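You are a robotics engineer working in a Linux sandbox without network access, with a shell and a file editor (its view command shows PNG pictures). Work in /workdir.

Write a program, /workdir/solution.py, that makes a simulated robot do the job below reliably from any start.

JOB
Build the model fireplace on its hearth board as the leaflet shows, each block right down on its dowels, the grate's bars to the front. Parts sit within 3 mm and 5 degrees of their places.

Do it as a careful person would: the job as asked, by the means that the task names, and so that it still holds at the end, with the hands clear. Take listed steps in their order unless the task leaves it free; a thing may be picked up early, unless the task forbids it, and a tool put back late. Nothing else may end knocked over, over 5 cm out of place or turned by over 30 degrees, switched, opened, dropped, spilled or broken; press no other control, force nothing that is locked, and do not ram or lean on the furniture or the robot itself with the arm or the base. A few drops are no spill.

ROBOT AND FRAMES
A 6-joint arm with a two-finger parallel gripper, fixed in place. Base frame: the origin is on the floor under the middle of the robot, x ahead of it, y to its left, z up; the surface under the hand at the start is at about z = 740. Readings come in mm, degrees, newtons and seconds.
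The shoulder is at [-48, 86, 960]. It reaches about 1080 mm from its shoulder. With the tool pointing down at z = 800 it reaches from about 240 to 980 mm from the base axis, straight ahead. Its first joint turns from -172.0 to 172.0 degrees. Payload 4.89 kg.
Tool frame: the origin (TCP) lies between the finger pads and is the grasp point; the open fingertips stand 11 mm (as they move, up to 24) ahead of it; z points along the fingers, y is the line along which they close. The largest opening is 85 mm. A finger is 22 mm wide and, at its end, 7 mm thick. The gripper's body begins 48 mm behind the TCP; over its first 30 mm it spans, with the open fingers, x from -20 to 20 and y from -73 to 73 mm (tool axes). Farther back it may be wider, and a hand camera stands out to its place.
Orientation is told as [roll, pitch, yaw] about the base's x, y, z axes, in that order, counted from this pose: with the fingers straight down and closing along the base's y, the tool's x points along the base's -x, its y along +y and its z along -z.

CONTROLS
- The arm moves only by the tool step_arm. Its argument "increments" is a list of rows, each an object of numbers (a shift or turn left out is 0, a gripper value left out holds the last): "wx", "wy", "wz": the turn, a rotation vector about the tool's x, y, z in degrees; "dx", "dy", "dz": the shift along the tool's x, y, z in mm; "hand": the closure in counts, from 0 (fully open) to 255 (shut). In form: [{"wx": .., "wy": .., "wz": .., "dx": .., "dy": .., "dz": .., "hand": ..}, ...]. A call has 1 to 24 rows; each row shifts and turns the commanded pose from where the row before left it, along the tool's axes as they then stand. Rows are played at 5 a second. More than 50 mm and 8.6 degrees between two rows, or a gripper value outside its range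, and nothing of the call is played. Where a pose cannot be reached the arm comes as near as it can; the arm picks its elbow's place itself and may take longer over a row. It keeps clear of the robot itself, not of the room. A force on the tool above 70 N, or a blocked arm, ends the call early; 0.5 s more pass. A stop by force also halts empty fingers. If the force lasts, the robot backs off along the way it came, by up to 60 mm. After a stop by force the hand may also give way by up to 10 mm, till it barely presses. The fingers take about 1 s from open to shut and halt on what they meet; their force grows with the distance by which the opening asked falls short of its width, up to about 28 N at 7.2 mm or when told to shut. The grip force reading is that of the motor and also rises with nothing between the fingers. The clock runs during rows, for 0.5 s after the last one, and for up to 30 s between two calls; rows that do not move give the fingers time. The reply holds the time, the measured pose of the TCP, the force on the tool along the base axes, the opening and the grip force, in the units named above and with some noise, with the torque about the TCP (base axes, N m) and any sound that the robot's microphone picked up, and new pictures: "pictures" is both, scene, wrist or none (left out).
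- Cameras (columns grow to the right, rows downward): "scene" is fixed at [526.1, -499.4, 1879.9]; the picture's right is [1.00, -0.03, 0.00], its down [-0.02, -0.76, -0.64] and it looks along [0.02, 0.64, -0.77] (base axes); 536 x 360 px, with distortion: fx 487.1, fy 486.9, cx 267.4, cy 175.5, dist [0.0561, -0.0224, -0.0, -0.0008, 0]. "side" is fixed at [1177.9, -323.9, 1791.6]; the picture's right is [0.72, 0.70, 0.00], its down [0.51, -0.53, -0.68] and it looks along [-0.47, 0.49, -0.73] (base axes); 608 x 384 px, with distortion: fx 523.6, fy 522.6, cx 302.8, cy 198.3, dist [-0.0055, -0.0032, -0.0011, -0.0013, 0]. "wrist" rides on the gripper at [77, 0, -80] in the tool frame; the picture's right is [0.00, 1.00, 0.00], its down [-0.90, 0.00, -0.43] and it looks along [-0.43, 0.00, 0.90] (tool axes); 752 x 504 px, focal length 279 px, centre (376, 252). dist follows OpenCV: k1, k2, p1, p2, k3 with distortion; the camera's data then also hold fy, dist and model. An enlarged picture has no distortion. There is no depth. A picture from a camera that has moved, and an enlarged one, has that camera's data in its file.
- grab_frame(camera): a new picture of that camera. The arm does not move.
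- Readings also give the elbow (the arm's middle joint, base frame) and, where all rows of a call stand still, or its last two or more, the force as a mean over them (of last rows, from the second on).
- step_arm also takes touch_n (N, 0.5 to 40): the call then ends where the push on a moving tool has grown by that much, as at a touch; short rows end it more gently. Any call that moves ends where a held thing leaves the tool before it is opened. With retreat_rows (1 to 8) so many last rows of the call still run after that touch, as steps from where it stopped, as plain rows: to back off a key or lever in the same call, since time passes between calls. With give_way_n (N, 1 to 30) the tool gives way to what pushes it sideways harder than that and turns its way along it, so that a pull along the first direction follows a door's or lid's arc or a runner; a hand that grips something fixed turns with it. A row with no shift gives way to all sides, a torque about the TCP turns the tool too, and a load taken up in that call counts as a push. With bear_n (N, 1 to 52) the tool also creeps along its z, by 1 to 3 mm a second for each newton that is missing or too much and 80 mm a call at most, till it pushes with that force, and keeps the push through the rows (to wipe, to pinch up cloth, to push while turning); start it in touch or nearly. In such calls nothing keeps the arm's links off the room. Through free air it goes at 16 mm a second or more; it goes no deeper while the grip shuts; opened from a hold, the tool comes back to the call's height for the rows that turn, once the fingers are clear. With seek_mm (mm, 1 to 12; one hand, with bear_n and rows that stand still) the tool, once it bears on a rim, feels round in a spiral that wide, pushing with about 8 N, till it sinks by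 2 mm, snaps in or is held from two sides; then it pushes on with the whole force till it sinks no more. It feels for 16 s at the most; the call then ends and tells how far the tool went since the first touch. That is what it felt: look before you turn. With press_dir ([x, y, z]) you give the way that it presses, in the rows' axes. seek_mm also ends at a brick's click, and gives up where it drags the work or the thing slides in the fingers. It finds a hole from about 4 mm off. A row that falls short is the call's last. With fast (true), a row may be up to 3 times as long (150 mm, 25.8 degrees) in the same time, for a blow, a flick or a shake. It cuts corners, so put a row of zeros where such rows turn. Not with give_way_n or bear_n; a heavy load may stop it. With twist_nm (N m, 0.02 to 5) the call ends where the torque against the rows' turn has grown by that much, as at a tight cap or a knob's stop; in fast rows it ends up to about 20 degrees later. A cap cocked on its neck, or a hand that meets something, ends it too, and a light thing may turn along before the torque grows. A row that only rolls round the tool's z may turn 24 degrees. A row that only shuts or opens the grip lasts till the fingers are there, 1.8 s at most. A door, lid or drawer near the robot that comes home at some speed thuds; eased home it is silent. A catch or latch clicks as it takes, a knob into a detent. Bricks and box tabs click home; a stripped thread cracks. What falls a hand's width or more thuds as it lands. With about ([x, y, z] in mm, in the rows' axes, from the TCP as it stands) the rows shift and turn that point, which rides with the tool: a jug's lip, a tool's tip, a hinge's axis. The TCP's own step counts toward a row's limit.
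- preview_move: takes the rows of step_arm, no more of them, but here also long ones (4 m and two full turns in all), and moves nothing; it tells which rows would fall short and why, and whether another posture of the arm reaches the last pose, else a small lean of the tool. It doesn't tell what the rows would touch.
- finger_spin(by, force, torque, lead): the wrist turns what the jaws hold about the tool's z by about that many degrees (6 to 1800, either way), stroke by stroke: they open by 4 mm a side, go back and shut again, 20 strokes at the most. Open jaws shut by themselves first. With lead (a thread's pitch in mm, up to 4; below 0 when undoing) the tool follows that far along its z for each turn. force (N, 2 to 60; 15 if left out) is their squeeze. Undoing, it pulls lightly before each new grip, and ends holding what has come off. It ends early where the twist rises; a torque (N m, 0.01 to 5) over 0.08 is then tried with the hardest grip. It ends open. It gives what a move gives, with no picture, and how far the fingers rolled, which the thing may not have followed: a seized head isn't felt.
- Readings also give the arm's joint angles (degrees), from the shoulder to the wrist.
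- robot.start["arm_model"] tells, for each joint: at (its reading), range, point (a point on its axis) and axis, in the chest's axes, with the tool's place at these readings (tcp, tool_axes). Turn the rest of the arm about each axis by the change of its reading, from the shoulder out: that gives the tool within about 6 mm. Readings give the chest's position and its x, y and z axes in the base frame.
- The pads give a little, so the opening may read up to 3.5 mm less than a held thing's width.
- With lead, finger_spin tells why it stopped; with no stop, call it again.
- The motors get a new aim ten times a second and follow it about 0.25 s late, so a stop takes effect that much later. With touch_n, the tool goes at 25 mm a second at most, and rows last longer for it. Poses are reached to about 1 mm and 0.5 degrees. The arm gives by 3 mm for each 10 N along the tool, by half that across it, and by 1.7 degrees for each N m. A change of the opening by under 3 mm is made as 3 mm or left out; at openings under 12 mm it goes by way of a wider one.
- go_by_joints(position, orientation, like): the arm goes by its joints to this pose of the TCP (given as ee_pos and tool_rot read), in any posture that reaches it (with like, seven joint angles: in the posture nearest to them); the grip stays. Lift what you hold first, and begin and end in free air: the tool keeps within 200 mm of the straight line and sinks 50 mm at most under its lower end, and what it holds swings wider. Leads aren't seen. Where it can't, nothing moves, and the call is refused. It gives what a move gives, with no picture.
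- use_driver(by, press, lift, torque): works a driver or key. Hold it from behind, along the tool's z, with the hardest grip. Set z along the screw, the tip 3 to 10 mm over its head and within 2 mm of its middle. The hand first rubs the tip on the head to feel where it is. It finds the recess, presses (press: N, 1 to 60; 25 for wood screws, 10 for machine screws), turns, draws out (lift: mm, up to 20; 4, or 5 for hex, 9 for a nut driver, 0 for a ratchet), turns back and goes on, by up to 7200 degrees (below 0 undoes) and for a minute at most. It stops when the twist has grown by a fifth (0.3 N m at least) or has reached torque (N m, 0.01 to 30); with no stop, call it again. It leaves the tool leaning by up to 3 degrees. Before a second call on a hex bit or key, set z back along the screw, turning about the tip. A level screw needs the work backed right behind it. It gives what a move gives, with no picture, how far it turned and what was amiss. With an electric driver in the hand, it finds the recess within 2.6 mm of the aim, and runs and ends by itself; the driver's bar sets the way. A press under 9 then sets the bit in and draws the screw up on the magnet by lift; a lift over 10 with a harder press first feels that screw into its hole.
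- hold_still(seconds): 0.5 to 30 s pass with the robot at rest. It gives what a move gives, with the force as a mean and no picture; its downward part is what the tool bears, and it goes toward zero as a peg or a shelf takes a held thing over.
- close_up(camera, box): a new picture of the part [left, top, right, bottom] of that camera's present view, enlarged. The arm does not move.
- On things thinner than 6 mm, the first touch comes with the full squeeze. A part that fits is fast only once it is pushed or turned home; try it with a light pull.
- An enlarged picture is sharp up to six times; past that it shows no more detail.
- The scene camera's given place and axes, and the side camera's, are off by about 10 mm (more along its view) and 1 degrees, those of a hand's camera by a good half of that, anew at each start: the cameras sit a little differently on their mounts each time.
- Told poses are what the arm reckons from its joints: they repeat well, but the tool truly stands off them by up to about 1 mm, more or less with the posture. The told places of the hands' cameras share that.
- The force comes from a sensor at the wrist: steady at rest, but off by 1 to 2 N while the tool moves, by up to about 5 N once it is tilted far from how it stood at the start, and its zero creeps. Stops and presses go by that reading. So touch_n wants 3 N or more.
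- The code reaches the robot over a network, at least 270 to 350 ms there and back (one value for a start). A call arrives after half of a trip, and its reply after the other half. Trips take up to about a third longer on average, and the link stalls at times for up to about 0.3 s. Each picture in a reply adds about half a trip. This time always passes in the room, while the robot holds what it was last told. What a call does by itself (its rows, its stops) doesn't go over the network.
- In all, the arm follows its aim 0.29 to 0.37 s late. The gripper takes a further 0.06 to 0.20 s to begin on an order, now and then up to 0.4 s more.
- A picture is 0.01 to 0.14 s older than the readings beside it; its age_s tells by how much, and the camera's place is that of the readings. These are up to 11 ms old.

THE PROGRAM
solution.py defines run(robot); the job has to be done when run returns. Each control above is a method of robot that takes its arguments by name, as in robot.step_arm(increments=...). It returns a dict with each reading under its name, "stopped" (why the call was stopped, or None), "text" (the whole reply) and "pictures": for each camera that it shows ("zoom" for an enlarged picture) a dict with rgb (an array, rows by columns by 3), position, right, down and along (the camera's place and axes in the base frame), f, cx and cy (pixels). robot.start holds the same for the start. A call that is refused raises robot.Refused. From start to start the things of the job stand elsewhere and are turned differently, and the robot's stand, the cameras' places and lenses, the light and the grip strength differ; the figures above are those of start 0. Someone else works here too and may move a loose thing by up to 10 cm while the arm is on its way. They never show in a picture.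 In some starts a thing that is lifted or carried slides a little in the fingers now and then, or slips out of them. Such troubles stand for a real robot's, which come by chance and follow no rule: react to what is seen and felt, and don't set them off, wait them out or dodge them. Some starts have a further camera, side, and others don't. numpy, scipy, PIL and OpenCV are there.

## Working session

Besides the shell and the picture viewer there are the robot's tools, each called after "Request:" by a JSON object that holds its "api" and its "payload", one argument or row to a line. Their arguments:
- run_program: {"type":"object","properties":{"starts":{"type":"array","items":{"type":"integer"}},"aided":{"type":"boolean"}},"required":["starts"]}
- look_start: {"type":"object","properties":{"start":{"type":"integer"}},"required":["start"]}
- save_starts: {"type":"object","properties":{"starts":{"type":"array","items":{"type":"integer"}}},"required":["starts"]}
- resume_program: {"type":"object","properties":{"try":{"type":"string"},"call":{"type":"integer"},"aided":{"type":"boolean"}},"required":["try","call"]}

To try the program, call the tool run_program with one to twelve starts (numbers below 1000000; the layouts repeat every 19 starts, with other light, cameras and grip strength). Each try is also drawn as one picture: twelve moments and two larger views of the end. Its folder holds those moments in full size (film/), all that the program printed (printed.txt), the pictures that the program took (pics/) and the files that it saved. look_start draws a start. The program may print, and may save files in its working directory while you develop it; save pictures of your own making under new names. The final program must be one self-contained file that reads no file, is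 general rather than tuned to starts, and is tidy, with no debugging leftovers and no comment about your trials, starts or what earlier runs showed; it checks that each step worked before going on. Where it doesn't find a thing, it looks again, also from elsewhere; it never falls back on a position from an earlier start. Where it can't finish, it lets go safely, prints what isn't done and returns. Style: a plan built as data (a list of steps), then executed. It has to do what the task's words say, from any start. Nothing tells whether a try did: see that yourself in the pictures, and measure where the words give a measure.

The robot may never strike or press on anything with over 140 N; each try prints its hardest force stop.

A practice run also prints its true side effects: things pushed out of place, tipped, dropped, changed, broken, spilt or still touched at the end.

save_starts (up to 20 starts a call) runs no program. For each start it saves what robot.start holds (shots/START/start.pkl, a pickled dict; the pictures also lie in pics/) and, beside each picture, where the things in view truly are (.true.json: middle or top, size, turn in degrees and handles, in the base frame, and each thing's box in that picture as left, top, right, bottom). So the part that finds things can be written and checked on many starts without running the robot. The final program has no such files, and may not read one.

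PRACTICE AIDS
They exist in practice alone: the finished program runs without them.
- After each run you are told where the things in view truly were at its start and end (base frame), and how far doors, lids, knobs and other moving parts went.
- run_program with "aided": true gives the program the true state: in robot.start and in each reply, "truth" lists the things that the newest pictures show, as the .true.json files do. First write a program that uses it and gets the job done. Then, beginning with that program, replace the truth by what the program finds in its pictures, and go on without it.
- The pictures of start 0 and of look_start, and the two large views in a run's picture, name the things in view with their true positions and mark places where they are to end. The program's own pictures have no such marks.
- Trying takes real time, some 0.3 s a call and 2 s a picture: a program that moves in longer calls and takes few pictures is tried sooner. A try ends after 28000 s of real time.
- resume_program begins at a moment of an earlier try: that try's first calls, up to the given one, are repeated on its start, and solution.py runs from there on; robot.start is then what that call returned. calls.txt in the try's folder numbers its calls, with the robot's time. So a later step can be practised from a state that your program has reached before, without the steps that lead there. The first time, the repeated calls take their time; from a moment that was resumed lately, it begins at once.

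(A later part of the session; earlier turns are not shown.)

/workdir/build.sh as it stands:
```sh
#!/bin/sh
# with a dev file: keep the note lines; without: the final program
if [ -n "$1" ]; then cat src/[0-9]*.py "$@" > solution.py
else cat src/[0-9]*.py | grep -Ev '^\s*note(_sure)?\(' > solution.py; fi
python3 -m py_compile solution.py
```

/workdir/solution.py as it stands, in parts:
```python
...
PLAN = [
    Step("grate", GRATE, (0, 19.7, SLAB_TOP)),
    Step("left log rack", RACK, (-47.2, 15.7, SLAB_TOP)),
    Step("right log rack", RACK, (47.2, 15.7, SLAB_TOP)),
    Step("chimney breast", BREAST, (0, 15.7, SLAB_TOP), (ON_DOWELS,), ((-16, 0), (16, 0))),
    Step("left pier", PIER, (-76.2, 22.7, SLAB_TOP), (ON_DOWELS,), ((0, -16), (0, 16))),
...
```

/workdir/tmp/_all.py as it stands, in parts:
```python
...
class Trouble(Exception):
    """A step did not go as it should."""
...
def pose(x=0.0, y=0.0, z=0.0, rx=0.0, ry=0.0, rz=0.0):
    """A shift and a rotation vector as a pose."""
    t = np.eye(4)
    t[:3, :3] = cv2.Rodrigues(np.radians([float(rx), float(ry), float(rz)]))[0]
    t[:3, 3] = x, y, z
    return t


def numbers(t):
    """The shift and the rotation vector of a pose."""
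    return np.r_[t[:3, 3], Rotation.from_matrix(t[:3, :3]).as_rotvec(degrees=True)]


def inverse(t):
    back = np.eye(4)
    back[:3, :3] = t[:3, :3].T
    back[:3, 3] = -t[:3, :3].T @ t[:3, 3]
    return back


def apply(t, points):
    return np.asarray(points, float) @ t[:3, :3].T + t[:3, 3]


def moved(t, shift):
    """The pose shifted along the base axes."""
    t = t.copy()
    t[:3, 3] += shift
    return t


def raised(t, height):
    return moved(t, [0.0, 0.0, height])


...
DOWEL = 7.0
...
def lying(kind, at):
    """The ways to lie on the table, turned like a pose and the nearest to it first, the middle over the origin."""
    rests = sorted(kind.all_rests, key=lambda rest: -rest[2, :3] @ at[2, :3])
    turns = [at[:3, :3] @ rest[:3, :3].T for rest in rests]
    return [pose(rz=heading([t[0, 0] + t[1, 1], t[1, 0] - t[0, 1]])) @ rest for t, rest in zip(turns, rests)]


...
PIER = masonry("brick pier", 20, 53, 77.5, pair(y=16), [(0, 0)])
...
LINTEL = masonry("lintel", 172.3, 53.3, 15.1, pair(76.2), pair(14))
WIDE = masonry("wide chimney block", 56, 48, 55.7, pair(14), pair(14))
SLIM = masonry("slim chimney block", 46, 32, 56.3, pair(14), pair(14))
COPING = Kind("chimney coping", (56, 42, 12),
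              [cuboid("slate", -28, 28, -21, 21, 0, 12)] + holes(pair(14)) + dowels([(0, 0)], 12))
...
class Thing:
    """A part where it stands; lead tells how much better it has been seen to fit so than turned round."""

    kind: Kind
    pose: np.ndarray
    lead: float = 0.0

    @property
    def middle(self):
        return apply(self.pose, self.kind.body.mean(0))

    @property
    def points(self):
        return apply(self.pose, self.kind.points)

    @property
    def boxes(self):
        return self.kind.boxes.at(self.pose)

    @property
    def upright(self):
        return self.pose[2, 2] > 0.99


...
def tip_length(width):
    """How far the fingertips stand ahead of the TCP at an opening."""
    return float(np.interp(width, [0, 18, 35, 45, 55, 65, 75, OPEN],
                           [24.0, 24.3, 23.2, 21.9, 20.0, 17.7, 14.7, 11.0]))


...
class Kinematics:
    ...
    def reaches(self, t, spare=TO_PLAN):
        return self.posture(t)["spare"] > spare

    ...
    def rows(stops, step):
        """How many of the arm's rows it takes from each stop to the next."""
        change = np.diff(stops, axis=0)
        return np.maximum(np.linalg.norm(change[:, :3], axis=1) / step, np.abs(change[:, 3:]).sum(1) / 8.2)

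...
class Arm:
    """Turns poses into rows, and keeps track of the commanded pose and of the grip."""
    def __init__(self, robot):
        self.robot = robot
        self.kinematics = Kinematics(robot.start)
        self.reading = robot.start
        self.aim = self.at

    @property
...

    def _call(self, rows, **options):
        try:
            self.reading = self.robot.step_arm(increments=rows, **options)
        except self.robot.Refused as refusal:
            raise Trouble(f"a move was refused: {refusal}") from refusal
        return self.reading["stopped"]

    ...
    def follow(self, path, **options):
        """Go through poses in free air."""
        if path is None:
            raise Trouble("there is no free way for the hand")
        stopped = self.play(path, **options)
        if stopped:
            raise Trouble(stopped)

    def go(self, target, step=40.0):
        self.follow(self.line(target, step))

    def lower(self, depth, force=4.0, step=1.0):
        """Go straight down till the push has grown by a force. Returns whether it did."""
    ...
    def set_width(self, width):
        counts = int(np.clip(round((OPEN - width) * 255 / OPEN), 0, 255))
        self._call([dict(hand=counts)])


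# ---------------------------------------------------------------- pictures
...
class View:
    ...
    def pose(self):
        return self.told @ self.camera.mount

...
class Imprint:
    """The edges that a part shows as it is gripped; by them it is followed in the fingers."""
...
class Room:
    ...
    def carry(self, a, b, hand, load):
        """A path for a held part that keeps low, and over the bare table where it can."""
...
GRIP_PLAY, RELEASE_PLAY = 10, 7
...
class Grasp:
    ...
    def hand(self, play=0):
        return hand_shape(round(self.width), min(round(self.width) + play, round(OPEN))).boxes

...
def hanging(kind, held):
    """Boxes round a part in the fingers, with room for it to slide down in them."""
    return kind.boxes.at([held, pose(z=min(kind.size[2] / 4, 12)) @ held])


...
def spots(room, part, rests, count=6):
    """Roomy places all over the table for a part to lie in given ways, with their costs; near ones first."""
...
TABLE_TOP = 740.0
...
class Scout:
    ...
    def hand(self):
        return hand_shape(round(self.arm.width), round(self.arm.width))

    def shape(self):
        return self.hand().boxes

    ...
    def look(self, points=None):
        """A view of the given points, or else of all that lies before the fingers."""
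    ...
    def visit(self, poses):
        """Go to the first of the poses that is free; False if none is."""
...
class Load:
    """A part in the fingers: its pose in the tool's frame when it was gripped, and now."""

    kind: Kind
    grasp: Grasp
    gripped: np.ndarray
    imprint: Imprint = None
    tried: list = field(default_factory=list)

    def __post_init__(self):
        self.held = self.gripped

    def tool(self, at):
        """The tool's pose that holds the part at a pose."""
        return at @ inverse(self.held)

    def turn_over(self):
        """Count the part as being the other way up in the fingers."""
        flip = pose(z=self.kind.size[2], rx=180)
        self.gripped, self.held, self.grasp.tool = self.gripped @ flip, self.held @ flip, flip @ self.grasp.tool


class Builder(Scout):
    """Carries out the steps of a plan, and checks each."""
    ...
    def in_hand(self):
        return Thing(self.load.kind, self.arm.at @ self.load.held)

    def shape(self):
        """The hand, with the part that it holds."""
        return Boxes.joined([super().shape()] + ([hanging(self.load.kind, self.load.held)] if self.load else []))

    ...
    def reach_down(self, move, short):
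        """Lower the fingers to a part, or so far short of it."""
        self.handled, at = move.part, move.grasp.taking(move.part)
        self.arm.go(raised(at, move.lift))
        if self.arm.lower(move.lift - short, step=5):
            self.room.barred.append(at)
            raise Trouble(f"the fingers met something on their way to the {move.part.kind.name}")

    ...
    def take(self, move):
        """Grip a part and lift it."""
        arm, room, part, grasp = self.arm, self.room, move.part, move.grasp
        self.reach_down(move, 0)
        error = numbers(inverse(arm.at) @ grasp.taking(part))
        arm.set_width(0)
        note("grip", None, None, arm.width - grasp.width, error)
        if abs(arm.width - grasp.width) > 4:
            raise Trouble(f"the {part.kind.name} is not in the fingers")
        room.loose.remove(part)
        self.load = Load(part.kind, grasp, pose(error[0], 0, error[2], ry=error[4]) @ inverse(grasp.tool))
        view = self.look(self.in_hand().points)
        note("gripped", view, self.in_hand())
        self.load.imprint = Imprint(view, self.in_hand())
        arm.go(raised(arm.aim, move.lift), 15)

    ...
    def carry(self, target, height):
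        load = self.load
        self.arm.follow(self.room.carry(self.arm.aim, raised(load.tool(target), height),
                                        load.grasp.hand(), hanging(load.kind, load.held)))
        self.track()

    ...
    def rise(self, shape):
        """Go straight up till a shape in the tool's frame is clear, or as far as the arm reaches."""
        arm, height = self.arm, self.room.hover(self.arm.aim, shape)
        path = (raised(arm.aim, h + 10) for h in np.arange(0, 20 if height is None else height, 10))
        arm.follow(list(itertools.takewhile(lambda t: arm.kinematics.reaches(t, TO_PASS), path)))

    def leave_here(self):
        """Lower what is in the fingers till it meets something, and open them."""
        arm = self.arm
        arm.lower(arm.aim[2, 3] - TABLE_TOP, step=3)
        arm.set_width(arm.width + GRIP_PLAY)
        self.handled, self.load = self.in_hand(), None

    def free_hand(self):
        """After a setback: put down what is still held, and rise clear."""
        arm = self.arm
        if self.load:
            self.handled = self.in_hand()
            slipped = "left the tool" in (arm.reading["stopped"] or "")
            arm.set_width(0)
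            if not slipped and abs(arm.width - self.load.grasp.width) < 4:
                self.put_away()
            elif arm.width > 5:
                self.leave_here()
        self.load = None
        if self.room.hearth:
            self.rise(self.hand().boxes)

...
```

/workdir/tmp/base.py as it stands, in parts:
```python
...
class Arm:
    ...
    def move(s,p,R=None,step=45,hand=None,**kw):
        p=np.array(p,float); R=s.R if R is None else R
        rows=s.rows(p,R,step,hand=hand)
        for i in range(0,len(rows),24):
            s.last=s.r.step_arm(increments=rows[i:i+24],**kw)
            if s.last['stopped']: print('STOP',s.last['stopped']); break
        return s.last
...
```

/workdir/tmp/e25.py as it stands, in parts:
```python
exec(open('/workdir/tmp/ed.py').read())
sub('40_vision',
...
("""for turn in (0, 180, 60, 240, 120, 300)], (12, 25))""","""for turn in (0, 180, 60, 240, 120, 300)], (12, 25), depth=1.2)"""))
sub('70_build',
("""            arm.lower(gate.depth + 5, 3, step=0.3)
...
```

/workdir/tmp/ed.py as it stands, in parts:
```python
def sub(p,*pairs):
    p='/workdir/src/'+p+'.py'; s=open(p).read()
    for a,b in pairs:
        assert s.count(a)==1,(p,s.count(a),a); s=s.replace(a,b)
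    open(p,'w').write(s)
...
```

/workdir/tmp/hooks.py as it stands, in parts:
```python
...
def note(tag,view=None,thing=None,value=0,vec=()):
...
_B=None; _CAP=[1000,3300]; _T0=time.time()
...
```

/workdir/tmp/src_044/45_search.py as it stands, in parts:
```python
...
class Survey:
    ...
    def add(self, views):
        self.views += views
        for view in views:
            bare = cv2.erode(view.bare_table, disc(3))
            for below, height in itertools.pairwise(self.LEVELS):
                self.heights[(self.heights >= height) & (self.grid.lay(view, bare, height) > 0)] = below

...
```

```bash
cd /workdir && cat > tmp/e26.py <<'EOF'
exec(open('/workdir/tmp/ed.py').read())
sub('30_arm',
("""        self.reading = robot.start
        self.aim = self.at
""","""        self.reading, self.shut = robot.start, False
        self.aim = self.at
"""),
("""    def _call(self, rows, **options):
""","""    @property
    def holds(self):
        \"\"\"Whether the fingers have shut on something, be it as thin as a dowel.\"\"\"
        return self.shut and self.width > 1.5

    def _call(self, rows, **options):
"""),
("""        self._call([dict(hand=counts)])
""","""        self._call([dict(hand=counts)])
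        self.shut = counts == 255
"""))
sub('70_build',
("""        room.loose.remove(part)
        self.load = Load(part.kind, grasp, pose(error[0], 0, error[2], ry=error[4]) @ inverse(grasp.tool))
        view = self.look(self.in_hand().points)
        note("gripped", view, self.in_hand())
        self.load.imprint = Imprint(view, self.in_hand())
""","""        gripped = pose(error[0], 0, error[2], ry=error[4]) @ inverse(grasp.tool)
        part.pose = arm.at @ gripped
        self.load = Load(part.kind, grasp, gripped, Imprint(self.look(part.points), part))
        room.loose.remove(part)
"""),
("    imprint: Imprint = None\n","    imprint: Imprint\n"),
("""    def leave_here(self):
        \"\"\"Lower what is in the fingers till it meets something, and open them.\"\"\"
        arm = self.arm
        arm.lower(arm.aim[2, 3] - TABLE_TOP, step=3)
        arm.set_width(arm.width + GRIP_PLAY)
        self.handled, self.load = self.in_hand(), None
""","""    def leave(self):
        \"\"\"Bring a part that is held in an unknown way to rest: where it is if it stands, else on the bare table.\"\"\"
        arm, load = self.arm, self.load
        if not arm.lower(DOWEL):
            load.held = pose(z=30) @ load.gripped
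            part = self.in_hand()
            self.rise(self.shape())
            places = spots(self.room, part, lying(part.kind, part.pose)[:1])
            self.visit(raised(load.tool(place), 40) for _, place in places)
            arm.lower(arm.aim[2, 3] - TABLE_TOP, step=2)
        self.handled, self.load = self.in_hand(), None
"""),
("""            elif arm.width > 5:
                self.leave_here()
        self.load = None
""","""            elif arm.holds:
                self.leave()
        self.load = None
        if arm.holds:
            arm.set_width(arm.width + GRIP_PLAY)
"""),
("""                self.leave_here()
                self.free_hand()""","""                self.leave()
                self.free_hand()"""))
EOF
python3 tmp/e26.py
cat > tmp/h_dowel.py <<'EOF'
_rng=None; _did=set(); _CAP[:]=[1100,2500]
def _roll(self):
    global _rng
    if _rng is None: _rng=np.random.default_rng(int(abs(self.robot.start['ee_pos'][0]*1000+self.robot.start['ee_pos'][1]*10))+5)
    return _rng.random()
_take=Builder.take
def _take2(self,move):
    part,arm=move.part,self.arm; k=part.kind; key=len(self.done)
    if key in _did or len(_did)>=3 or not part.upright: return _take(self,move)
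    r=_roll(self)
    if r>0.95:
        _did.add(key); self.reach_down(move,0); arm.set_width(0); note('WRONGGRIP',None,None,arm.width); raise Trouble('fall')
    if k not in (PIER,LINTEL,WIDE,SLIM,COPING) or r>(0.2 if k is PIER else 0.5): return _take(self,move)
    _did.add(key); p0=part.pose.copy()
    _take(self,move); load=self.load; top=arm.aim
    arm.lower(move.lift+3,step=5); arm.set_width(load.grasp.width+8); base=arm.aim
    pegs=[apply(p0,[x,0,k.size[2]]) for x in ((0,) if k in(PIER,COPING) else (-14,14))]
    tip=apply(base,[0,0,tip_length(5)]); peg=min(pegs,key=lambda p:np.linalg.norm(p-tip))
    tilt=base[2,0]; cx=0 if abs(tilt)<0.1 else -8*np.sign(tilt)
    if abs(tilt)<0.1 and len(pegs)==2 and abs(base[:3,0]@p0[:3,0])>.9 and _roll(self)<.6: peg=np.mean(pegs,0)
    at=moved(base,peg+[0,0,0.8+3*abs(tilt)]-apply(base,[cx,0,tip_length(5)]))
    arm.go(raised(base,at[2,3]-base[2,3]+2),10); arm.go(raised(at,2),10); arm.set_width(16); arm.lower(2); arm.set_width(0); w=arm.width
    off=inverse(base)@at
    arm.go(top@off,15)
    path=self.room.carry(top,raised(load.tool(move.target),move.drop),load.grasp.hand(),hanging(load.kind,load.held))
    n=len(path) if _roll(self)<.6 else int(_roll(self)*len(path))
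    note('DOWELGRIP %s row %d/%d'%(k.name,n,len(path)),self.look(),None,w,[arm.width])
    if arm.width>1: arm.follow([p@off for p in path[:n] if arm.kinematics.reaches(p@off,3)])
    raise Trouble('fall')
Builder.take=_take2
_leave=Builder.leave
def _leave2(self):
    note('LEAVE',self.look(),self.in_hand(),self.arm.width,numbers(inverse(self.room.hearth.pose)@self.in_hand().pose)[:3])
    _leave(self)
    note('LEFTAT',self.look(),self.handled,self.arm.width,numbers(inverse(self.room.hearth.pose)@self.handled.pose)[:3])
Builder.leave=_leave2
_sw=Arm._call; _W=[]
def _sw2(self,rows,**o):
    out=_sw(self,rows,**o)
    if self.shut and not _B.load and self.width<8 and 'hand' not in rows[0]: _W.append(self.width)
    return out
Arm._call=_sw2
_run0=_run
def _run(robot):
    try: _run0(robot)
    finally: print('empty widths',len(_W),min(_W),max(_W))
EOF
./build.sh tmp/hooks.py tmp/h_dowel.py; grep -n "def ground" -A12 src/*.py | cut -c1-160; grep -n "likely" src/45_search.py
```

```text
src/45_search.py:105:def ground(things, points):
src/45_search.py-106-    """The height of the topmost thing under each point; the table comes first."""
src/45_search.py-107-    probes = Boxes([pose(*point[:2]) for point in points], np.zeros((len(points), 3)))
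src/45_search.py-108-    return np.maximum(probes.lifts(Boxes.joined([t.boxes for t in things])), things[0].pose[2, 3])
src/45_search.py-109-
src/45_search.py-110-
src/45_search.py-111-def best_views(views, point, count):
src/45_search.py-112-    """The views that show a point largest and most nearly from above."""
src/45_search.py-113-    showing = [v for v in views if v.shows(v.pixels(point), 15)]
src/45_search.py-114-    return sorted(showing, key=lambda v: -v.scale(point) * unit(v.pose[:3, 3] - point)[2] ** 4)[:count]
src/45_search.py-115-
src/45_search.py-116-
src/45_search.py-117-def find_hearth(views, table, kind):
230:    def __init__(self, views, known, likely):
231:        self.views, self.known, self.likely = [], list(known), list(likely)
261:        things = [t for t in self.likely if t.kind is kind] + [Thing(kind, at) for at in guesses]
283:        """Add how a part most likely lies at a place to the poses that are worth trying."""
297:            self.likely.append(part)
```

Request:
{"api": "run_program", "payload": {
  "starts": [412,413,414,415,416,417,418,419,420,421,422,423],
  "aided": true
}}

```text
start 412: the program ran to its end; ended at 1820 s after 666 calls; force stops 0; side effects: none; picture: runs/046_start412/film.png
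truly, at the start (base frame, mm): hearth board middle [619.0, 415.0, 762.0], turned -55.0 degrees; log rack middle [235.0, 557.0, 751.0], turned -74.0 degrees; brick pier middle [463.0, 321.0, 782.0], turned -25.0 degrees; log rack middle [600.0, 221.0, 751.0], turned -169.0 degrees; brick pier middle [757.0, 63.0, 782.0], turned 159.0 degrees; fire grate middle [419.0, 517.0, 750.0], turned -58.0 degrees; chimney breast middle [810.0, 300.0, 779.0], turned -140.0 degrees; brick wall panel middle [487.0, 656.0, 779.0], turned -42.0 degrees; brick lintel middle [977.0, 250.0, 751.0], turned -148.0 degrees; wide chimney block middle [429.0, 585.0, 771.0], turned 134.0 degrees; slim chimney block middle [921.0, 118.0, 772.0], turned -102.0 degrees; chimney coping middle [314.0, 671.0, 749.0], turned 43.0 degrees; chimney pot middle [739.0, 170.0, 751.0], turned 95.0 degrees
truly, at the end (base frame, mm): hearth board middle [619.0, 415.0, 762.0], turned -55.0 degrees; log rack middle [605.0, 463.0, 788.0], turned -55.0 degrees; brick pier middle [594.0, 491.0, 819.0], turned -55.0 degrees; log rack middle [659.0, 385.0, 788.0], turned -55.0 degrees; brick pier middle [681.0, 365.0, 819.0], turned 125.0 degrees; fire grate middle [635.0, 427.0, 787.0], turned -55.0 degrees; chimney breast middle [626.0, 420.0, 816.0], turned -55.0 degrees; brick wall panel middle [654.0, 439.0, 816.0], turned -55.0 degrees; brick lintel middle [637.0, 428.0, 866.0], turned 125.0 degrees; wide chimney block middle [638.0, 428.0, 901.0], turned 125.0 degrees; slim chimney block middle [638.0, 428.0, 957.0], turned -55.0 degrees; chimney coping middle [638.0, 427.0, 991.0], turned 125.0 degrees; chimney pot middle [637.0, 427.0, 1005.0], turned 103.0 degrees; leaflet middle [702.0, 602.0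, 885.0], turned -47.0 degrees
truly, parts that move: door lever turns from 0 (shut) to 40 (open) degrees: -0 at the start, -0 to -0 on the way, -0 at the end
c189 stopped in row 4: the held thing left the tool; the commanded 
c481 stopped in row 6: the held thing left the tool; the commanded 
c583 the chimney coping is no longer where it was
The fireplace is built.
empty widths 196 0.0 0.0
calls 666 t 1819.3 real 2166

start 413: the program ran to its end; ended at 692 s after 312 calls; force stops 0; side effects: fp stack1 is still touched; picture: runs/046_start413/film.png
truly, at the start (base frame, mm): hearth board middle [668.0, 230.0, 762.0], turned -69.0 degrees; log rack middle [487.0, 430.0, 751.0], turned 127.0 degrees; brick pier middle [382.0, 410.0, 782.0], turned -9.0 degrees; log rack middle [510.0, 170.0, 751.0], turned -163.0 degrees; brick pier middle [856.0, -76.0, 782.0], turned 101.0 degrees; fire grate middle [412.0, 310.0, 750.0], turned -179.0 degrees; chimney breast middle [756.0, 3.0, 779.0], turned -162.0 degrees; brick wall panel middle [541.0, 484.0, 779.0], turned -71.0 degrees; brick lintel middle [1020.0, 121.0, 751.0], turned 56.0 degrees; wide chimney block middle [628.0, 536.0, 771.0], turned 118.0 degrees; slim chimney block middle [905.0, -17.0, 772.0], turned 21.0 degrees; chimney coping middle [275.0, 478.0, 749.0], turned 4.0 degrees; chimney pot middle [911.0, -171.0, 751.0], turned -103.0 degrees; door lever middle [12.0, 467.0, 1021.0], turned to -0.0 degrees (shut 0.0, open 40.0); glue bottle middle [467.0, 750.0, 827.0], turned -35.0 degrees
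truly, at the end (base frame, mm): hearth board middle [668.0, 230.0, 762.0], turned -69.0 degrees; log rack middle [699.0, 192.0, 788.0], turned -69.0 degrees; brick pier middle [716.0, 167.0, 819.0], turned -69.0 degrees; log rack middle [666.0, 280.0, 788.0], turned -70.0 degrees; brick pier middle [662.0, 309.0, 819.0], turned 111.0 degrees; fire grate middle [686.0, 236.0, 787.0], turned -70.0 degrees; chimney breast middle [676.0, 233.0, 816.0], turned -69.0 degrees; brick wall panel middle [707.0, 245.0, 816.0], turned -69.0 degrees; brick lintel middle [689.0, 238.0, 866.0], turned 111.0 degrees; wide chimney block middle [628.0, 536.0, 946.0], turned 118.0 degrees; slim chimney block middle [905.0, -17.0, 772.0], turned 21.0 degrees; chimney coping middle [275.0, 478.0, 749.0], turned 4.0 degrees; chimney pot middle [911.0, -171.0, 751.0], turned -103.0 degrees; glue bottle middle [467.0, 750.0, 827.0], turned -35.0 degrees; leaflet middle [837.0, 351.0, 885.0], turned -43.0 degrees
truly, parts that move: door lever turns from 0 (shut) to 40 (open) degrees: -0 at the start, -0 to -0 on the way, -0 at the end
empty widths 61 0.0 0.0
EXC [Errno 2] No such file or directory: 'n120_DOWELGRIP wide chimney block row 18/18.pkl'
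calls 312 t 685.5 real 918

start 414: the program ran to its end; ended at 1122 s after 463 calls; force stops 0; side effects: none; picture: runs/046_start414/film.png
truly, at the start (base frame, mm): hearth board middle [713.0, 202.0, 762.0], turned -41.0 degrees; log rack middle [489.0, 265.0, 751.0], turned 33.0 degrees; brick pier middle [236.0, 500.0, 782.0], turned -99.0 degrees; log rack middle [889.0, -135.0, 751.0], turned 154.0 degrees; brick pier middle [812.0, 0.0, 782.0], turned 139.0 degrees; fire grate middle [403.0, 283.0, 750.0], turned -125.0 degrees; chimney breast middle [615.0, 65.0, 779.0], turned -125.0 degrees; brick wall panel middle [557.0, 424.0, 779.0], turned -35.0 degrees; brick lintel middle [983.0, 92.0, 751.0], turned -100.0 degrees; wide chimney block middle [482.0, 381.0, 771.0], turned 46.0 degrees; slim chimney block middle [810.0, -90.0, 772.0], turned -17.0 degrees; chimney coping middle [394.0, 527.0, 749.0], turned 92.0 degrees; chimney pot middle [968.0, -128.0, 751.0], turned 27.0 degrees
truly, at the end (base frame, mm): hearth board middle [713.0, 202.0, 762.0], turned -41.0 degrees; log rack middle [689.0, 245.0, 788.0], turned -41.0 degrees; brick pier middle [785.0, 169.0, 819.0], turned -42.0 degrees; log rack middle [759.0, 182.0, 788.0], turned -41.0 degrees; brick pier middle [671.0, 270.0, 819.0], turned 139.0 degrees; fire grate middle [726.0, 217.0, 787.0], turned -42.0 degrees; chimney breast middle [719.0, 209.0, 816.0], turned -42.0 degrees; brick wall panel middle [741.0, 234.0, 816.0], turned -42.0 degrees; brick lintel middle [728.0, 219.0, 866.0], turned -41.0 degrees; wide chimney block middle [728.0, 219.0, 901.0], turned -42.0 degrees; slim chimney block middle [729.0, 219.0, 957.0], turned -41.0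 degrees; chimney coping middle [729.0, 219.0, 991.0], turned 139.0 degrees; chimney pot middle [729.0, 219.0, 1005.0], turned 42.0 degrees; leaflet middle [799.0, 370.0, 885.0], turned -44.0 degrees
truly, parts that move: door lever turns from 0 (shut) to 40 (open) degrees: -0 at the start, -0 to -0 on the way, -0 at the end
c329 stopped in row 3: the held thing left the tool; the commanded 
The fireplace is built.
empty widths 110 0.0 0.0
calls 463 t 1121.7 real 1391

start 415: the program ran to its end; ended at 586 s after 272 calls; force stops 0; side effects: none; picture: runs/046_start415/film.png
truly, at the start (base frame, mm): hearth board middle [672.0, 294.0, 762.0], turned -53.0 degrees; log rack middle [565.0, 147.0, 751.0], turned -117.0 degrees; brick pier middle [348.0, 432.0, 782.0], turned 162.0 degrees; log rack middle [970.0, -73.0, 751.0], turned 122.0 degrees; brick pier middle [728.0, 35.0, 782.0], turned 164.0 degrees; fire grate middle [373.0, 347.0, 750.0], turned 31.0 degrees; chimney breast middle [632.0, 95.0, 779.0], turned -57.0 degrees; brick wall panel middle [554.0, 512.0, 779.0], turned -37.0 degrees; brick lintel middle [945.0, 163.0, 751.0], turned -103.0 degrees; wide chimney block middle [426.0, 533.0, 771.0], turned -90.0 degrees; slim chimney block middle [865.0, 37.0, 772.0], turned 20.0 degrees; chimney coping middle [454.0, 301.0, 749.0], turned -137.0 degrees; chimney pot middle [815.0, -14.0, 751.0], turned -5.0 degrees
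truly, at the end (base frame, mm): hearth board middle [672.0, 294.0, 762.0], turned -53.0 degrees; log rack middle [656.0, 341.0, 788.0], turned -53.0 degrees; brick pier middle [644.0, 368.0, 819.0], turned 127.0 degrees; log rack middle [713.0, 265.0, 788.0], turned -54.0 degrees; brick pier middle [735.0, 246.0, 819.0], turned 126.0 degrees; fire grate middle [687.0, 305.0, 787.0], turned -53.0 degrees; chimney breast middle [679.0, 299.0, 816.0], turned -53.0 degrees; brick wall panel middle [706.0, 319.0, 816.0], turned -53.0 degrees; brick lintel middle [945.0, 163.0, 751.0], turned -103.0 degrees; wide chimney block middle [426.0, 533.0, 771.0], turned -90.0 degrees; slim chimney block middle [865.0, 37.0, 772.0], turned 20.0 degrees; chimney coping middle [454.0, 301.0, 749.0], turned -137.0 degrees; chimney pot middle [815.0, -14.0, 751.0], turned -5.0 degrees; masking tape middle [1153.0, 49.0, 752.0], turned -135.0 degrees; leaflet middle [788.0, 450.0, 885.0], turned -44.0 degrees
truly, parts that move: door lever turns from 0 (shut) to 40 (open) degrees: -0 at the start, -0 to -0 on the way, -0 at the end
empty widths 55 0.0 0.0
EXC [Errno 2] No such file or directory: 'n102_DOWELGRIP lintel row 18/18.pkl'
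calls 272 t 580.0 real 777

start 416: the program ran to its end; ended at 726 s after 257 calls; force stops 0; side effects: fp pier1 is still touched; picture: runs/046_start416/film.png
truly, at the start (base frame, mm): hearth board middle [629.0, 431.0, 762.0], turned -53.0 degrees; log rack middle [393.0, 371.0, 751.0], turned 138.0 degrees; brick pier middle [478.0, 618.0, 782.0], turned 64.0 degrees; log rack middle [785.0, 17.0, 751.0], turned 154.0 degrees; brick pier middle [777.0, 113.0, 782.0], turned -4.0 degrees; fire grate middle [294.0, 622.0, 750.0], turned -133.0 degrees; chimney breast middle [531.0, 312.0, 779.0], turned -12.0 degrees; brick wall panel middle [399.0, 722.0, 779.0], turned -48.0 degrees; brick lintel middle [870.0, 238.0, 751.0], turned 129.0 degrees; wide chimney block middle [382.0, 640.0, 771.0], turned 79.0 degrees; slim chimney block middle [854.0, 91.0, 772.0], turned 121.0 degrees; chimney coping middle [311.0, 725.0, 749.0], turned 100.0 degrees; chimney pot middle [566.0, 239.0, 751.0], turned -156.0 degrees
truly, at the end (base frame, mm): hearth board middle [629.0, 431.0, 762.0], turned -53.0 degrees; log rack middle [613.0, 478.0, 788.0], turned -53.0 degrees; brick pier middle [479.0, 619.0, 832.0], turned 64.0 degrees; log rack middle [670.0, 403.0, 788.0], turned -53.0 degrees; brick pier middle [601.0, 506.0, 819.0], turned -53.0 degrees; fire grate middle [645.0, 443.0, 787.0], turned -53.0 degrees; chimney breast middle [636.0, 437.0, 816.0], turned -53.0 degrees; brick wall panel middle [399.0, 722.0, 779.0], turned -48.0 degrees; brick lintel middle [870.0, 238.0, 751.0], turned 129.0 degrees; wide chimney block middle [382.0, 640.0, 771.0], turned 79.0 degrees; slim chimney block middle [854.0, 91.0, 772.0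], turned 121.0 degrees; chimney coping middle [311.0, 725.0, 749.0], turned 100.0 degrees; chimney pot middle [566.0, 239.0, 751.0], turned -156.0 degrees; leaflet middle [734.0, 565.0, 885.0], turned -45.0 degrees; glue bottle middle [360.0, 926.0, 827.0], turned -35.0 degrees
empty widths 65 0.0 0.0
EXC [Errno 2] No such file or directory: 'n077_DOWELGRIP brick pier row 14/25.pkl'
calls 257 t 719.7 real 1061

start 417: the program ran to its end; ended at 784 s after 321 calls; force stops 0; side effects: none; picture: runs/046_start417/film.png
truly, at the start (base frame, mm): hearth board middle [696.0, 319.0, 762.0], turned -43.0 degrees; log rack middle [398.0, 560.0, 751.0], turned 88.0 degrees; brick pier middle [468.0, 534.0, 782.0], turned 118.0 degrees; log rack middle [585.0, 226.0, 751.0], turned 110.0 degrees; brick pier middle [919.0, -65.0, 782.0], turned 76.0 degrees; fire grate middle [518.0, 382.0, 750.0], turned -128.0 degrees; chimney breast middle [840.0, 29.0, 779.0], turned 104.0 degrees; brick wall panel middle [595.0, 664.0, 779.0], turned -30.0 degrees; brick lintel middle [1057.0, 188.0, 751.0], turned -72.0 degrees; wide chimney block middle [521.0, 475.0, 771.0], turned 168.0 degrees; slim chimney block middle [886.0, 135.0, 772.0], turned 73.0 degrees; chimney coping middle [333.0, 464.0, 749.0], turned 153.0 degrees; chimney pot middle [644.0, 144.0, 751.0], turned 85.0 degrees; leaflet middle [830.0, 475.0, 885.0], turned -46.0 degrees
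truly, at the end (base frame, mm): hearth board middle [697.0, 319.0, 762.0], turned -43.0 degrees; log rack middle [741.0, 298.0, 788.0], turned -43.0 degrees; brick pier middle [656.0, 387.0, 819.0], turned 137.0 degrees; log rack middle [672.0, 363.0, 788.0], turned -43.0 degrees; brick pier middle [768.0, 284.0, 819.0], turned 137.0 degrees; fire grate middle [710.0, 334.0, 787.0], turned -43.0 degrees; chimney breast middle [703.0, 325.0, 816.0], turned -43.0 degrees; brick wall panel middle [725.0, 350.0, 816.0], turned -43.0 degrees; brick lintel middle [874.0, 12.0, 751.0], turned -27.0 degrees; wide chimney block middle [521.0, 475.0, 771.0], turned 168.0 degrees; slim chimney block middle [886.0, 135.0, 772.0], turned 73.0 degrees; chimney coping middle [333.0, 464.0, 749.0], turned 153.0 degrees; chimney pot middle [644.0, 144.0, 751.0], turned 85.0 degrees; masking tape middle [1188.0, 85.0, 752.0], turned -135.0 degrees
truly, parts that move: door lever turns from 0 (shut) to 40 (open) degrees: -0 at the start, -0 to -0 on the way, -0 at the end
empty widths 66 0.0 0.0
EXC [Errno 2] No such file or directory: 'n115_DOWELGRIP lintel row 20/20.pkl'
calls 321 t 776.7 real 1047

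start 418: the program ran to its end; ended at 1375 s after 531 calls; force stops 0; side effects: fp coping is still touched; picture: runs/046_start418/film.png
truly, at the start (base frame, mm): hearth board middle [591.0, 389.0, 762.0], turned -44.0 degrees; log rack middle [330.0, 663.0, 751.0], turned 171.0 degrees; brick pier middle [273.0, 636.0, 782.0], turned 40.0 degrees; log rack middle [420.0, 360.0, 751.0], turned -128.0 degrees; brick pier middle [862.0, 95.0, 782.0], turned 170.0 degrees; fire grate middle [247.0, 515.0, 750.0], turned -63.0 degrees; chimney breast middle [763.0, 281.0, 779.0], turned 107.0 degrees; brick wall panel middle [440.0, 720.0, 779.0], turned -37.0 degrees; brick lintel middle [921.0, 257.0, 751.0], turned 1.0 degrees; wide chimney block middle [371.0, 580.0, 771.0], turned 170.0 degrees; slim chimney block middle [739.0, 173.0, 772.0], turned -69.0 degrees; chimney coping middle [465.0, 534.0, 749.0], turned -44.0 degrees; chimney pot middle [539.0, 200.0, 751.0], turned 52.0 degrees; leaflet middle [682.0, 543.0, 885.0], turned -47.0 degrees
truly, at the end (base frame, mm): hearth board middle [591.0, 390.0, 762.0], turned -44.0 degrees; log rack middle [636.0, 368.0, 788.0], turned -44.0 degrees; brick pier middle [661.0, 353.0, 819.0], turned -44.0 degrees; log rack middle [567.0, 434.0, 788.0], turned -44.0 degrees; brick pier middle [552.0, 459.0, 819.0], turned 136.0 degrees; fire grate middle [604.0, 404.0, 787.0], turned -44.0 degrees; chimney breast middle [597.0, 396.0, 816.0], turned -44.0 degrees; brick wall panel middle [620.0, 420.0, 816.0], turned -44.0 degrees; brick lintel middle [606.0, 406.0, 866.0], turned -44.0 degrees; wide chimney block middle [607.0, 406.0, 901.0], turned 136.0 degrees; slim chimney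 block middle [607.0, 406.0, 957.0], turned -44.0 degrees; chimney coping middle [466.0, 534.0, 775.0], turned -44.0 degrees; chimney pot middle [539.0, 200.0, 751.0], turned 52.0 degrees; leaflet middle [682.0, 543.0, 885.0], turned -47.0 degrees; glue bottle middle [325.0, 891.0, 827.0], turned -35.0 degrees
truly, parts that move: door lever turns from 0 (shut) to 40 (open) degrees: -0 at the start, -0 to -0 on the way, -0 at the end
c89 stopped in row 16: the held thing left the tool; the commanded
c156 stopped in row 7: the held thing left the tool; the commanded 
empty widths 151 0.0 0.0
EXC [Errno 2] No such file or directory: 'n175_DOWELGRIP chimney coping row 16/16.pkl'
calls 531 t 1367.8 real 1683

start 419: the program ran to its end; ended at 361 s after 151 calls; force stops 0; side effects: fp pier2 is still touched; picture: runs/046_start419/film.png
truly, at the start (base frame, mm): hearth board middle [628.0, 223.0, 762.0], turned -42.0 degrees; log rack middle [467.0, 344.0, 751.0], turned -130.0 degrees; brick pier middle [488.0, 128.0, 782.0], turned 67.0 degrees; log rack middle [570.0, 121.0, 751.0], turned -163.0 degrees; brick pier middle [689.0, 18.0, 782.0], turned 170.0 degrees; fire grate middle [465.0, 410.0, 750.0], turned -65.0 degrees; chimney breast middle [741.0, -41.0, 779.0], turned 165.0 degrees; brick wall panel middle [584.0, 527.0, 779.0], turned -42.0 degrees; brick lintel middle [965.0, 27.0, 751.0], turned -17.0 degrees; wide chimney block middle [409.0, 276.0, 771.0], turned -169.0 degrees; slim chimney block middle [876.0, -45.0, 772.0], turned -89.0 degrees; chimney coping middle [398.0, 382.0, 749.0], turned -118.0 degrees; chimney pot middle [663.0, -102.0, 751.0], turned 36.0 degrees; leaflet middle [785.0, 313.0, 885.0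], turned -45.0 degrees
truly, at the end (base frame, mm): hearth board middle [628.0, 223.0, 762.0], turned -42.0 degrees; log rack middle [603.0, 266.0, 788.0], turned -42.0 degrees; brick pier middle [488.0, 128.0, 782.0], turned 67.0 degrees; log rack middle [673.0, 204.0, 788.0], turned -42.0 degrees; brick pier middle [689.0, 18.0, 832.0], turned 170.0 degrees; fire grate middle [641.0, 238.0, 787.0], turned -42.0 degrees; chimney breast middle [633.0, 230.0, 816.0], turned -41.0 degrees; brick wall panel middle [584.0, 527.0, 779.0], turned -42.0 degrees; brick lintel middle [965.0, 27.0, 751.0], turned -17.0 degrees; wide chimney block middle [409.0, 276.0, 771.0], turned -169.0 degrees; slim chimney block middle [876.0, -45.0, 772.0], turned -89.0 degrees; chimney coping middle [398.0, 382.0, 749.0], turned -118.0 degrees; chimney pot middle [663.0, -102.0, 751.0], turned 36.0 degrees; leaflet middle [785.0, 313.0, 885.0], turned -45.0 degrees
truly, parts that move: door lever turns from 0 (shut) to 40 (open) degrees: -0 at the start, -0 to -0 on the way, -0 at the end
empty widths 24 0.0 0.0
EXC [Errno 2] No such file or directory: 'n050_DOWELGRIP brick pier row 17/17.pkl'
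calls 151 t 355.2 real 551

start 420: the program ran to its end; ended at 649 s after 285 calls; force stops 0; side effects: fp lintel is still touched; picture: runs/046_start420/film.png
truly, at the start (base frame, mm): hearth board middle [590.0, 239.0, 762.0], turned -44.0 degrees; log rack middle [558.0, 101.0, 751.0], turned -21.0 degrees; brick pier middle [385.0, 256.0, 782.0], turned -54.0 degrees; log rack middle [674.0, -92.0, 751.0], turned -131.0 degrees; brick pier middle [808.0, -203.0, 782.0], turned 59.0 degrees; fire grate middle [300.0, 360.0, 750.0], turned -50.0 degrees; chimney breast middle [704.0, -8.0, 779.0], turned -122.0 degrees; brick wall panel middle [463.0, 546.0, 779.0], turned -46.0 degrees; brick lintel middle [940.0, 70.0, 751.0], turned -169.0 degrees; wide chimney block middle [364.0, 490.0, 771.0], turned 125.0 degrees; slim chimney block middle [800.0, 9.0, 772.0], turned 21.0 degrees; chimney coping middle [224.0, 412.0, 749.0], turned 133.0 degrees; chimney pot middle [752.0, -111.0, 751.0], turned 114.0 degrees; leaflet middle [737.0, 357.0, 885.0], turned -47.0 degrees; glue bottle middle [360.0, 714.0, 827.0], turned -35.0 degrees
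truly, at the end (base frame, mm): hearth board middle [590.0, 239.0, 762.0], turned -44.0 degrees; log rack middle [566.0, 283.0, 788.0], turned -44.0 degrees; brick pier middle [550.0, 308.0, 819.0], turned -44.0 degrees; log rack middle [634.0, 217.0, 788.0], turned -44.0 degrees; brick pier middle [660.0, 202.0, 819.0], turned 136.0 degrees; fire grate middle [603.0, 253.0, 787.0], turned -44.0 degrees; chimney breast middle [596.0, 245.0, 816.0], turned -44.0 degrees; brick wall panel middle [619.0, 269.0, 816.0], turned -44.0 degrees; brick lintel middle [941.0, 69.0, 779.0], turned -169.0 degrees; wide chimney block middle [364.0, 490.0, 771.0], turned 125.0 degrees; slim chimney block middle [800.0, 9.0, 772.0], turned 21.0 degrees; chimney coping middle [224.0, 412.0, 749.0], turned 133.0 degrees; chimney pot middle [752.0, -111.0, 751.0], turned 114.0 degrees; masking tape middle [1082.0, -21.0, 752.0], turned -135.0 degrees; leaflet middle [737.0, 357.0, 885.0], turned -47.0 degrees
truly, parts that move: door lever turns from 0 (shut) to 40 (open) degrees: -0 at the start, -0 to -0 on the way, -0 at the end
c62 the log rack is no longer where it was
empty widths 60 0.0 0.0
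EXC [Errno 2] No such file or directory: 'n105_DOWELGRIP lintel row 12/22.pkl'
calls 285 t 642.6 real 910

start 421: the program ran to its end; ended at 756 s after 321 calls; force stops 0; side effects: none; picture: runs/046_start421/film.png
truly, at the start (base frame, mm): hearth board middle [692.0, 308.0, 762.0], turned 113.0 degrees; log rack middle [444.0, 697.0, 751.0], turned -51.0 degrees; brick pier middle [437.0, 559.0, 782.0], turned 161.0 degrees; log rack middle [899.0, 122.0, 751.0], turned 18.0 degrees; brick pier middle [890.0, 42.0, 782.0], turned -170.0 degrees; fire grate middle [476.0, 501.0, 750.0], turned 171.0 degrees; chimney breast middle [762.0, 80.0, 779.0], turned -134.0 degrees; brick wall panel middle [591.0, 649.0, 779.0], turned -35.0 degrees; brick lintel middle [1086.0, 211.0, 751.0], turned -43.0 degrees; wide chimney block middle [586.0, 510.0, 771.0], turned -21.0 degrees; slim chimney block middle [950.0, 189.0, 772.0], turned -134.0 degrees; chimney coping middle [376.0, 602.0, 749.0], turned 166.0 degrees; chimney pot middle [1042.0, 165.0, 751.0], turned -98.0 degrees; leaflet middle [855.0, 467.0, 885.0], turned -51.0 degrees
truly, at the end (base frame, mm): hearth board middle [692.0, 308.0, 762.0], turned 113.0 degrees; log rack middle [696.0, 258.0, 788.0], turned 113.0 degrees; brick pier middle [701.0, 229.0, 819.0], turned 113.0 degrees; log rack middle [659.0, 345.0, 788.0], turned 113.0 degrees; brick pier middle [641.0, 369.0, 819.0], turned 113.0 degrees; fire grate middle [674.0, 300.0, 787.0], turned 113.0 degrees; chimney breast middle [684.0, 305.0, 816.0], turned 113.0 degrees; brick wall panel middle [653.0, 291.0, 816.0], turned -67.0 degrees; brick lintel middle [867.0, 89.0, 751.0], turned -43.0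 degrees; wide chimney block middle [586.0, 510.0, 771.0], turned -21.0 degrees; slim chimney block middle [950.0, 189.0, 772.0], turned -134.0 degrees; chimney coping middle [376.0, 602.0, 749.0], turned 166.0 degrees; chimney pot middle [1042.0, 165.0, 751.0], turned -98.0 degrees; masking tape middle [1223.0, 120.0, 752.0], turned -135.0 degrees; leaflet middle [855.0, 467.0, 885.0], turned -51.0 degrees
truly, parts that move: door lever turns from 0 (shut) to 40 (open) degrees: -0 at the start, -0 to -0 on the way, -0 at the end
empty widths 72 0.0 0.0
EXC [Errno 2] No such file or directory: 'n110_DOWELGRIP lintel row 16/16.pkl'
calls 321 t 748.6 real 1003

start 422: the program ran to its end; ended at 492 s after 190 calls; force stops 0; side effects: fp pier2 is still touched; picture: runs/046_start422/film.png
truly, at the start (base frame, mm): hearth board middle [564.0, 302.0, 762.0], turned -55.0 degrees; log rack middle [509.0, 117.0, 751.0], turned -132.0 degrees; brick pier middle [274.0, 417.0, 782.0], turned 27.0 degrees; log rack middle [556.0, 59.0, 751.0], turned 128.0 degrees; brick pier middle [797.0, -10.0, 782.0], turned 143.0 degrees; fire grate middle [320.0, 461.0, 750.0], turned -110.0 degrees; chimney breast middle [393.0, 266.0, 779.0], turned -177.0 degrees; brick wall panel middle [436.0, 620.0, 779.0], turned -21.0 degrees; brick lintel middle [814.0, 142.0, 751.0], turned -44.0 degrees; wide chimney block middle [389.0, 512.0, 771.0], turned 172.0 degrees; slim chimney block middle [744.0, 88.0, 772.0], turned -107.0 degrees; chimney coping middle [328.0, 370.0, 749.0], turned 53.0 degrees; chimney pot middle [873.0, 220.0, 751.0], turned 102.0 degrees; leaflet middle [714.0, 452.0, 885.0], turned -43.0 degrees
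truly, at the end (base frame, mm): hearth board middle [564.0, 302.0, 762.0], turned -55.0 degrees; log rack middle [551.0, 350.0, 788.0], turned -55.0 degrees; brick pier middle [274.0, 417.0, 782.0], turned 27.0 degrees; log rack middle [604.0, 272.0, 788.0], turned -55.0 degrees; brick pier middle [797.0, -10.0, 833.0], turned 143.0 degrees; fire grate middle [580.0, 313.0, 787.0], turned -56.0 degrees; chimney breast middle [571.0, 307.0, 816.0], turned -55.0 degrees; brick wall panel middle [436.0, 620.0, 779.0], turned -21.0 degrees; brick lintel middle [814.0, 142.0, 751.0], turned -44.0 degrees; wide chimney block middle [389.0, 512.0, 771.0], turned 172.0 degrees; slim chimney block middle [744.0, 88.0, 772.0], turned -107.0 degrees; chimney coping middle [328.0, 370.0, 749.0], turned 53.0 degrees; chimney pot middle [873.0, 220.0, 751.0], turned 102.0 degrees; masking tape middle [1047.0, 85.0, 752.0], turned -135.0 degrees
truly, parts that move: door lever turns from 0 (shut) to 40 (open) degrees: -0 at the start, -0 to -0 on the way, -0 at the end
empty widths 36 0.0 0.0
EXC [Errno 2] No such file or directory: 'n059_DOWELGRIP brick pier row 26/26.pkl'
calls 190 t 486.8 real 767

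start 423: the program ran to its end; ended at 1181 s after 484 calls; force stops 0; side effects: fp coping is still touched; picture: runs/046_start423/film.png
truly, at the start (base frame, mm): hearth board middle [580.0, 247.0, 762.0], turned -54.0 degrees; log rack middle [297.0, 565.0, 751.0], turned 7.0 degrees; brick pier middle [454.0, 167.0, 782.0], turned 144.0 degrees; log rack middle [542.0, 89.0, 751.0], turned -121.0 degrees; brick pier middle [666.0, 60.0, 782.0], turned 3.0 degrees; fire grate middle [357.0, 304.0, 750.0], turned -54.0 degrees; chimney breast middle [860.0, -68.0, 779.0], turned 66.0 degrees; brick wall panel middle [426.0, 577.0, 779.0], turned -30.0 degrees; brick lintel middle [926.0, 137.0, 751.0], turned -34.0 degrees; wide chimney block middle [380.0, 478.0, 771.0], turned 135.0 degrees; slim chimney block middle [727.0, -31.0, 772.0], turned -1.0 degrees; chimney coping middle [274.0, 460.0, 749.0], turned -153.0 degrees; chimney pot middle [787.0, -113.0, 751.0], turned 70.0 degrees; leaflet middle [682.0, 404.0, 885.0], turned -44.0 degrees; door lever middle [-130.0, 467.0, 1021.0], turned to -0.0 degrees (shut 0.0, open 40.0); glue bottle middle [325.0, 750.0, 827.0], turned -35.0 degrees
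truly, at the end (base frame, mm): hearth board middle [580.0, 247.0, 762.0], turned -54.0 degrees; log rack middle [565.0, 294.0, 788.0], turned -54.0 degrees; brick pier middle [553.0, 322.0, 819.0], turned 127.0 degrees; log rack middle [621.0, 218.0, 788.0], turned -54.0 degrees; brick pier middle [643.0, 199.0, 819.0], turned -54.0 degrees; fire grate middle [596.0, 258.0, 787.0], turned -54.0 degrees; chimney breast middle [587.0, 252.0, 816.0], turned -54.0 degrees; brick wall panel middle [614.0, 272.0, 816.0], turned -54.0 degrees; brick lintel middle [598.0, 260.0, 866.0], turned -53.0 degrees; wide chimney block middle [598.0, 260.0, 901.0], turned 126.0 degrees; slim chimney block middle [598.0, 260.0, 957.0], turned -54.0 degrees; chimney coping middle [274.0, 460.0, 776.0], turned -153.0 degrees; chimney pot middle [787.0, -113.0, 751.0], turned 70.0 degrees; glue bottle middle [325.0, 750.0, 827.0], turned -35.0 degrees; leaflet middle [682.0, 404.0, 885.0], turned -44.0 degrees
truly, parts that move: door lever turns from 0 (shut) to 40 (open) degrees: -0 at the start, -0 to -0 on the way, -0 at the end
c407 stopped in row 3: the held thing left the tool; the commanded 
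empty widths 117 0.0 0.0
EXC [Errno 2] No such file or directory: 'n173_DOWELGRIP chimney coping row 17/29.pkl'
calls 484 t 1174.9 real 1435
```

```bash
cd /workdir && grep -h "WRONGGRIP\|DOWELGRIP" runs/046_start*/log.txt | cut -c1-120; python3 - <<'EOF'
p='/workdir/tmp/h_dowel.py'; s=open(p).read()
s=s.replace("row %d/%d","row %d of %d").replace("_CAP[:]=[1100,2500]","_CAP[:]=[900,1380]")
s=s.replace("r>(0.2 if k is PIER else 0.5)","r>(0.15 if k is PIER else 0.25 if k is LINTEL else 0.6)")
s+='''
PLAN[:]=[PLAN[i] for i in (4,5,7,8,9,10,0,1,2,3,6,11)]
_adv=Builder.advance
def _adv2(self,step):
    if len(self.done)==6: raise _Capped
    _adv(self,step)
Builder.advance=_adv2
'''
open(p,'w').write(s)
EOF
./build.sh tmp/hooks.py tmp/h_dowel.py
```

```text
 54 c149 WRONGGRIP  56.10 [] 
139 c408 WRONGGRIP  56.10 [] 
183 c550 WRONGGRIP  42.00 [] 
120 c312 DOWELGRIP wide chimney block row 18/18 4.80 [4.8] 
    note('DOWELGRIP %s row %d/%d'%(k.name,n,len(path)),self.look(),None,w,[arm.width])
FileNotFoundError: [Errno 2] No such file or directory: 'n120_DOWELGRIP wide chimney block row 18/18.pkl'
102 c272 DOWELGRIP lintel row 18/18 0.00 [0.0] 
    note('DOWELGRIP %s row %d/%d'%(k.name,n,len(path)),self.look(),None,w,[arm.width])
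FileNotFoundError: [Errno 2] No such file or directory: 'n102_DOWELGRIP lintel row 18/18.pkl'
 51 c146 WRONGGRIP  53.20 [] 
 77 c257 DOWELGRIP brick pier row 14/25 4.90 [4.9] 
    note('DOWELGRIP %s row %d/%d'%(k.name,n,len(path)),self.look(),None,w,[arm.width])
FileNotFoundError: [Errno 2] No such file or directory: 'n077_DOWELGRIP brick pier row 14/25.pkl'
 40 c111 WRONGGRIP  55.90 [] 
115 c321 DOWELGRIP lintel row 20/20 0.00 [0.0] 
    note('DOWELGRIP %s row %d/%d'%(k.name,n,len(path)),self.look(),None,w,[arm.width])
FileNotFoundError: [Errno 2] No such file or directory: 'n115_DOWELGRIP lintel row 20/20.pkl'
 57 c200 WRONGGRIP  38.90 [] 
175 c531 DOWELGRIP chimney coping row 16/16 5.00 [5.0] 
    note('DOWELGRIP %s row %d/%d'%(k.name,n,len(path)),self.look(),None,w,[arm.width])
FileNotFoundError: [Errno 2] No such file or directory: 'n175_DOWELGRIP chimney coping row 16/16.pkl'
 50 c151 DOWELGRIP brick pier row 17/17 4.80 [4.8] 
    note('DOWELGRIP %s row %d/%d'%(k.name,n,len(path)),self.look(),None,w,[arm.width])
FileNotFoundError: [Errno 2] No such file or directory: 'n050_DOWELGRIP brick pier row 17/17.pkl'
105 c285 DOWELGRIP lintel row 12/22 4.80 [4.8] 
    note('DOWELGRIP %s row %d/%d'%(k.name,n,len(path)),self.look(),None,w,[arm.width])
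FileNotFoundError: [Errno 2] No such file or directory: 'n105_DOWELGRIP lintel row 12/22.pkl'
 77 c215 WRONGGRIP  14.10 [] 
110 c321 DOWELGRIP lintel row 16/16 0.00 [0.0] 
    note('DOWELGRIP %s row %d/%d'%(k.name,n,len(path)),self.look(),None,w,[arm.width])
FileNotFoundError: [Errno 2] No such file or directory: 'n110_DOWELGRIP lintel row 16/16.pkl'
 36 c108 WRONGGRIP  55.90 [] 
 59 c190 DOWELGRIP brick pier row 26/26 4.80 [4.8] 
    note('DOWELGRIP %s row %d/%d'%(k.name,n,len(path)),self.look(),None,w,[arm.width])
FileNotFoundError: [Errno 2] No such file or directory: 'n059_DOWELGRIP brick pier row 26/26.pkl'
 32 c107 WRONGGRIP  25.00 [] 
173 c484 DOWELGRIP chimney coping row 17/29 4.80 [4.8] 
    note('DOWELGRIP %s row %d/%d'%(k.name,n,len(path)),self.look(),None,w,[arm.width])
FileNotFoundError: [Errno 2] No such file or directory: 'n173_DOWELGRIP chimney coping row 17/29.pkl'
```

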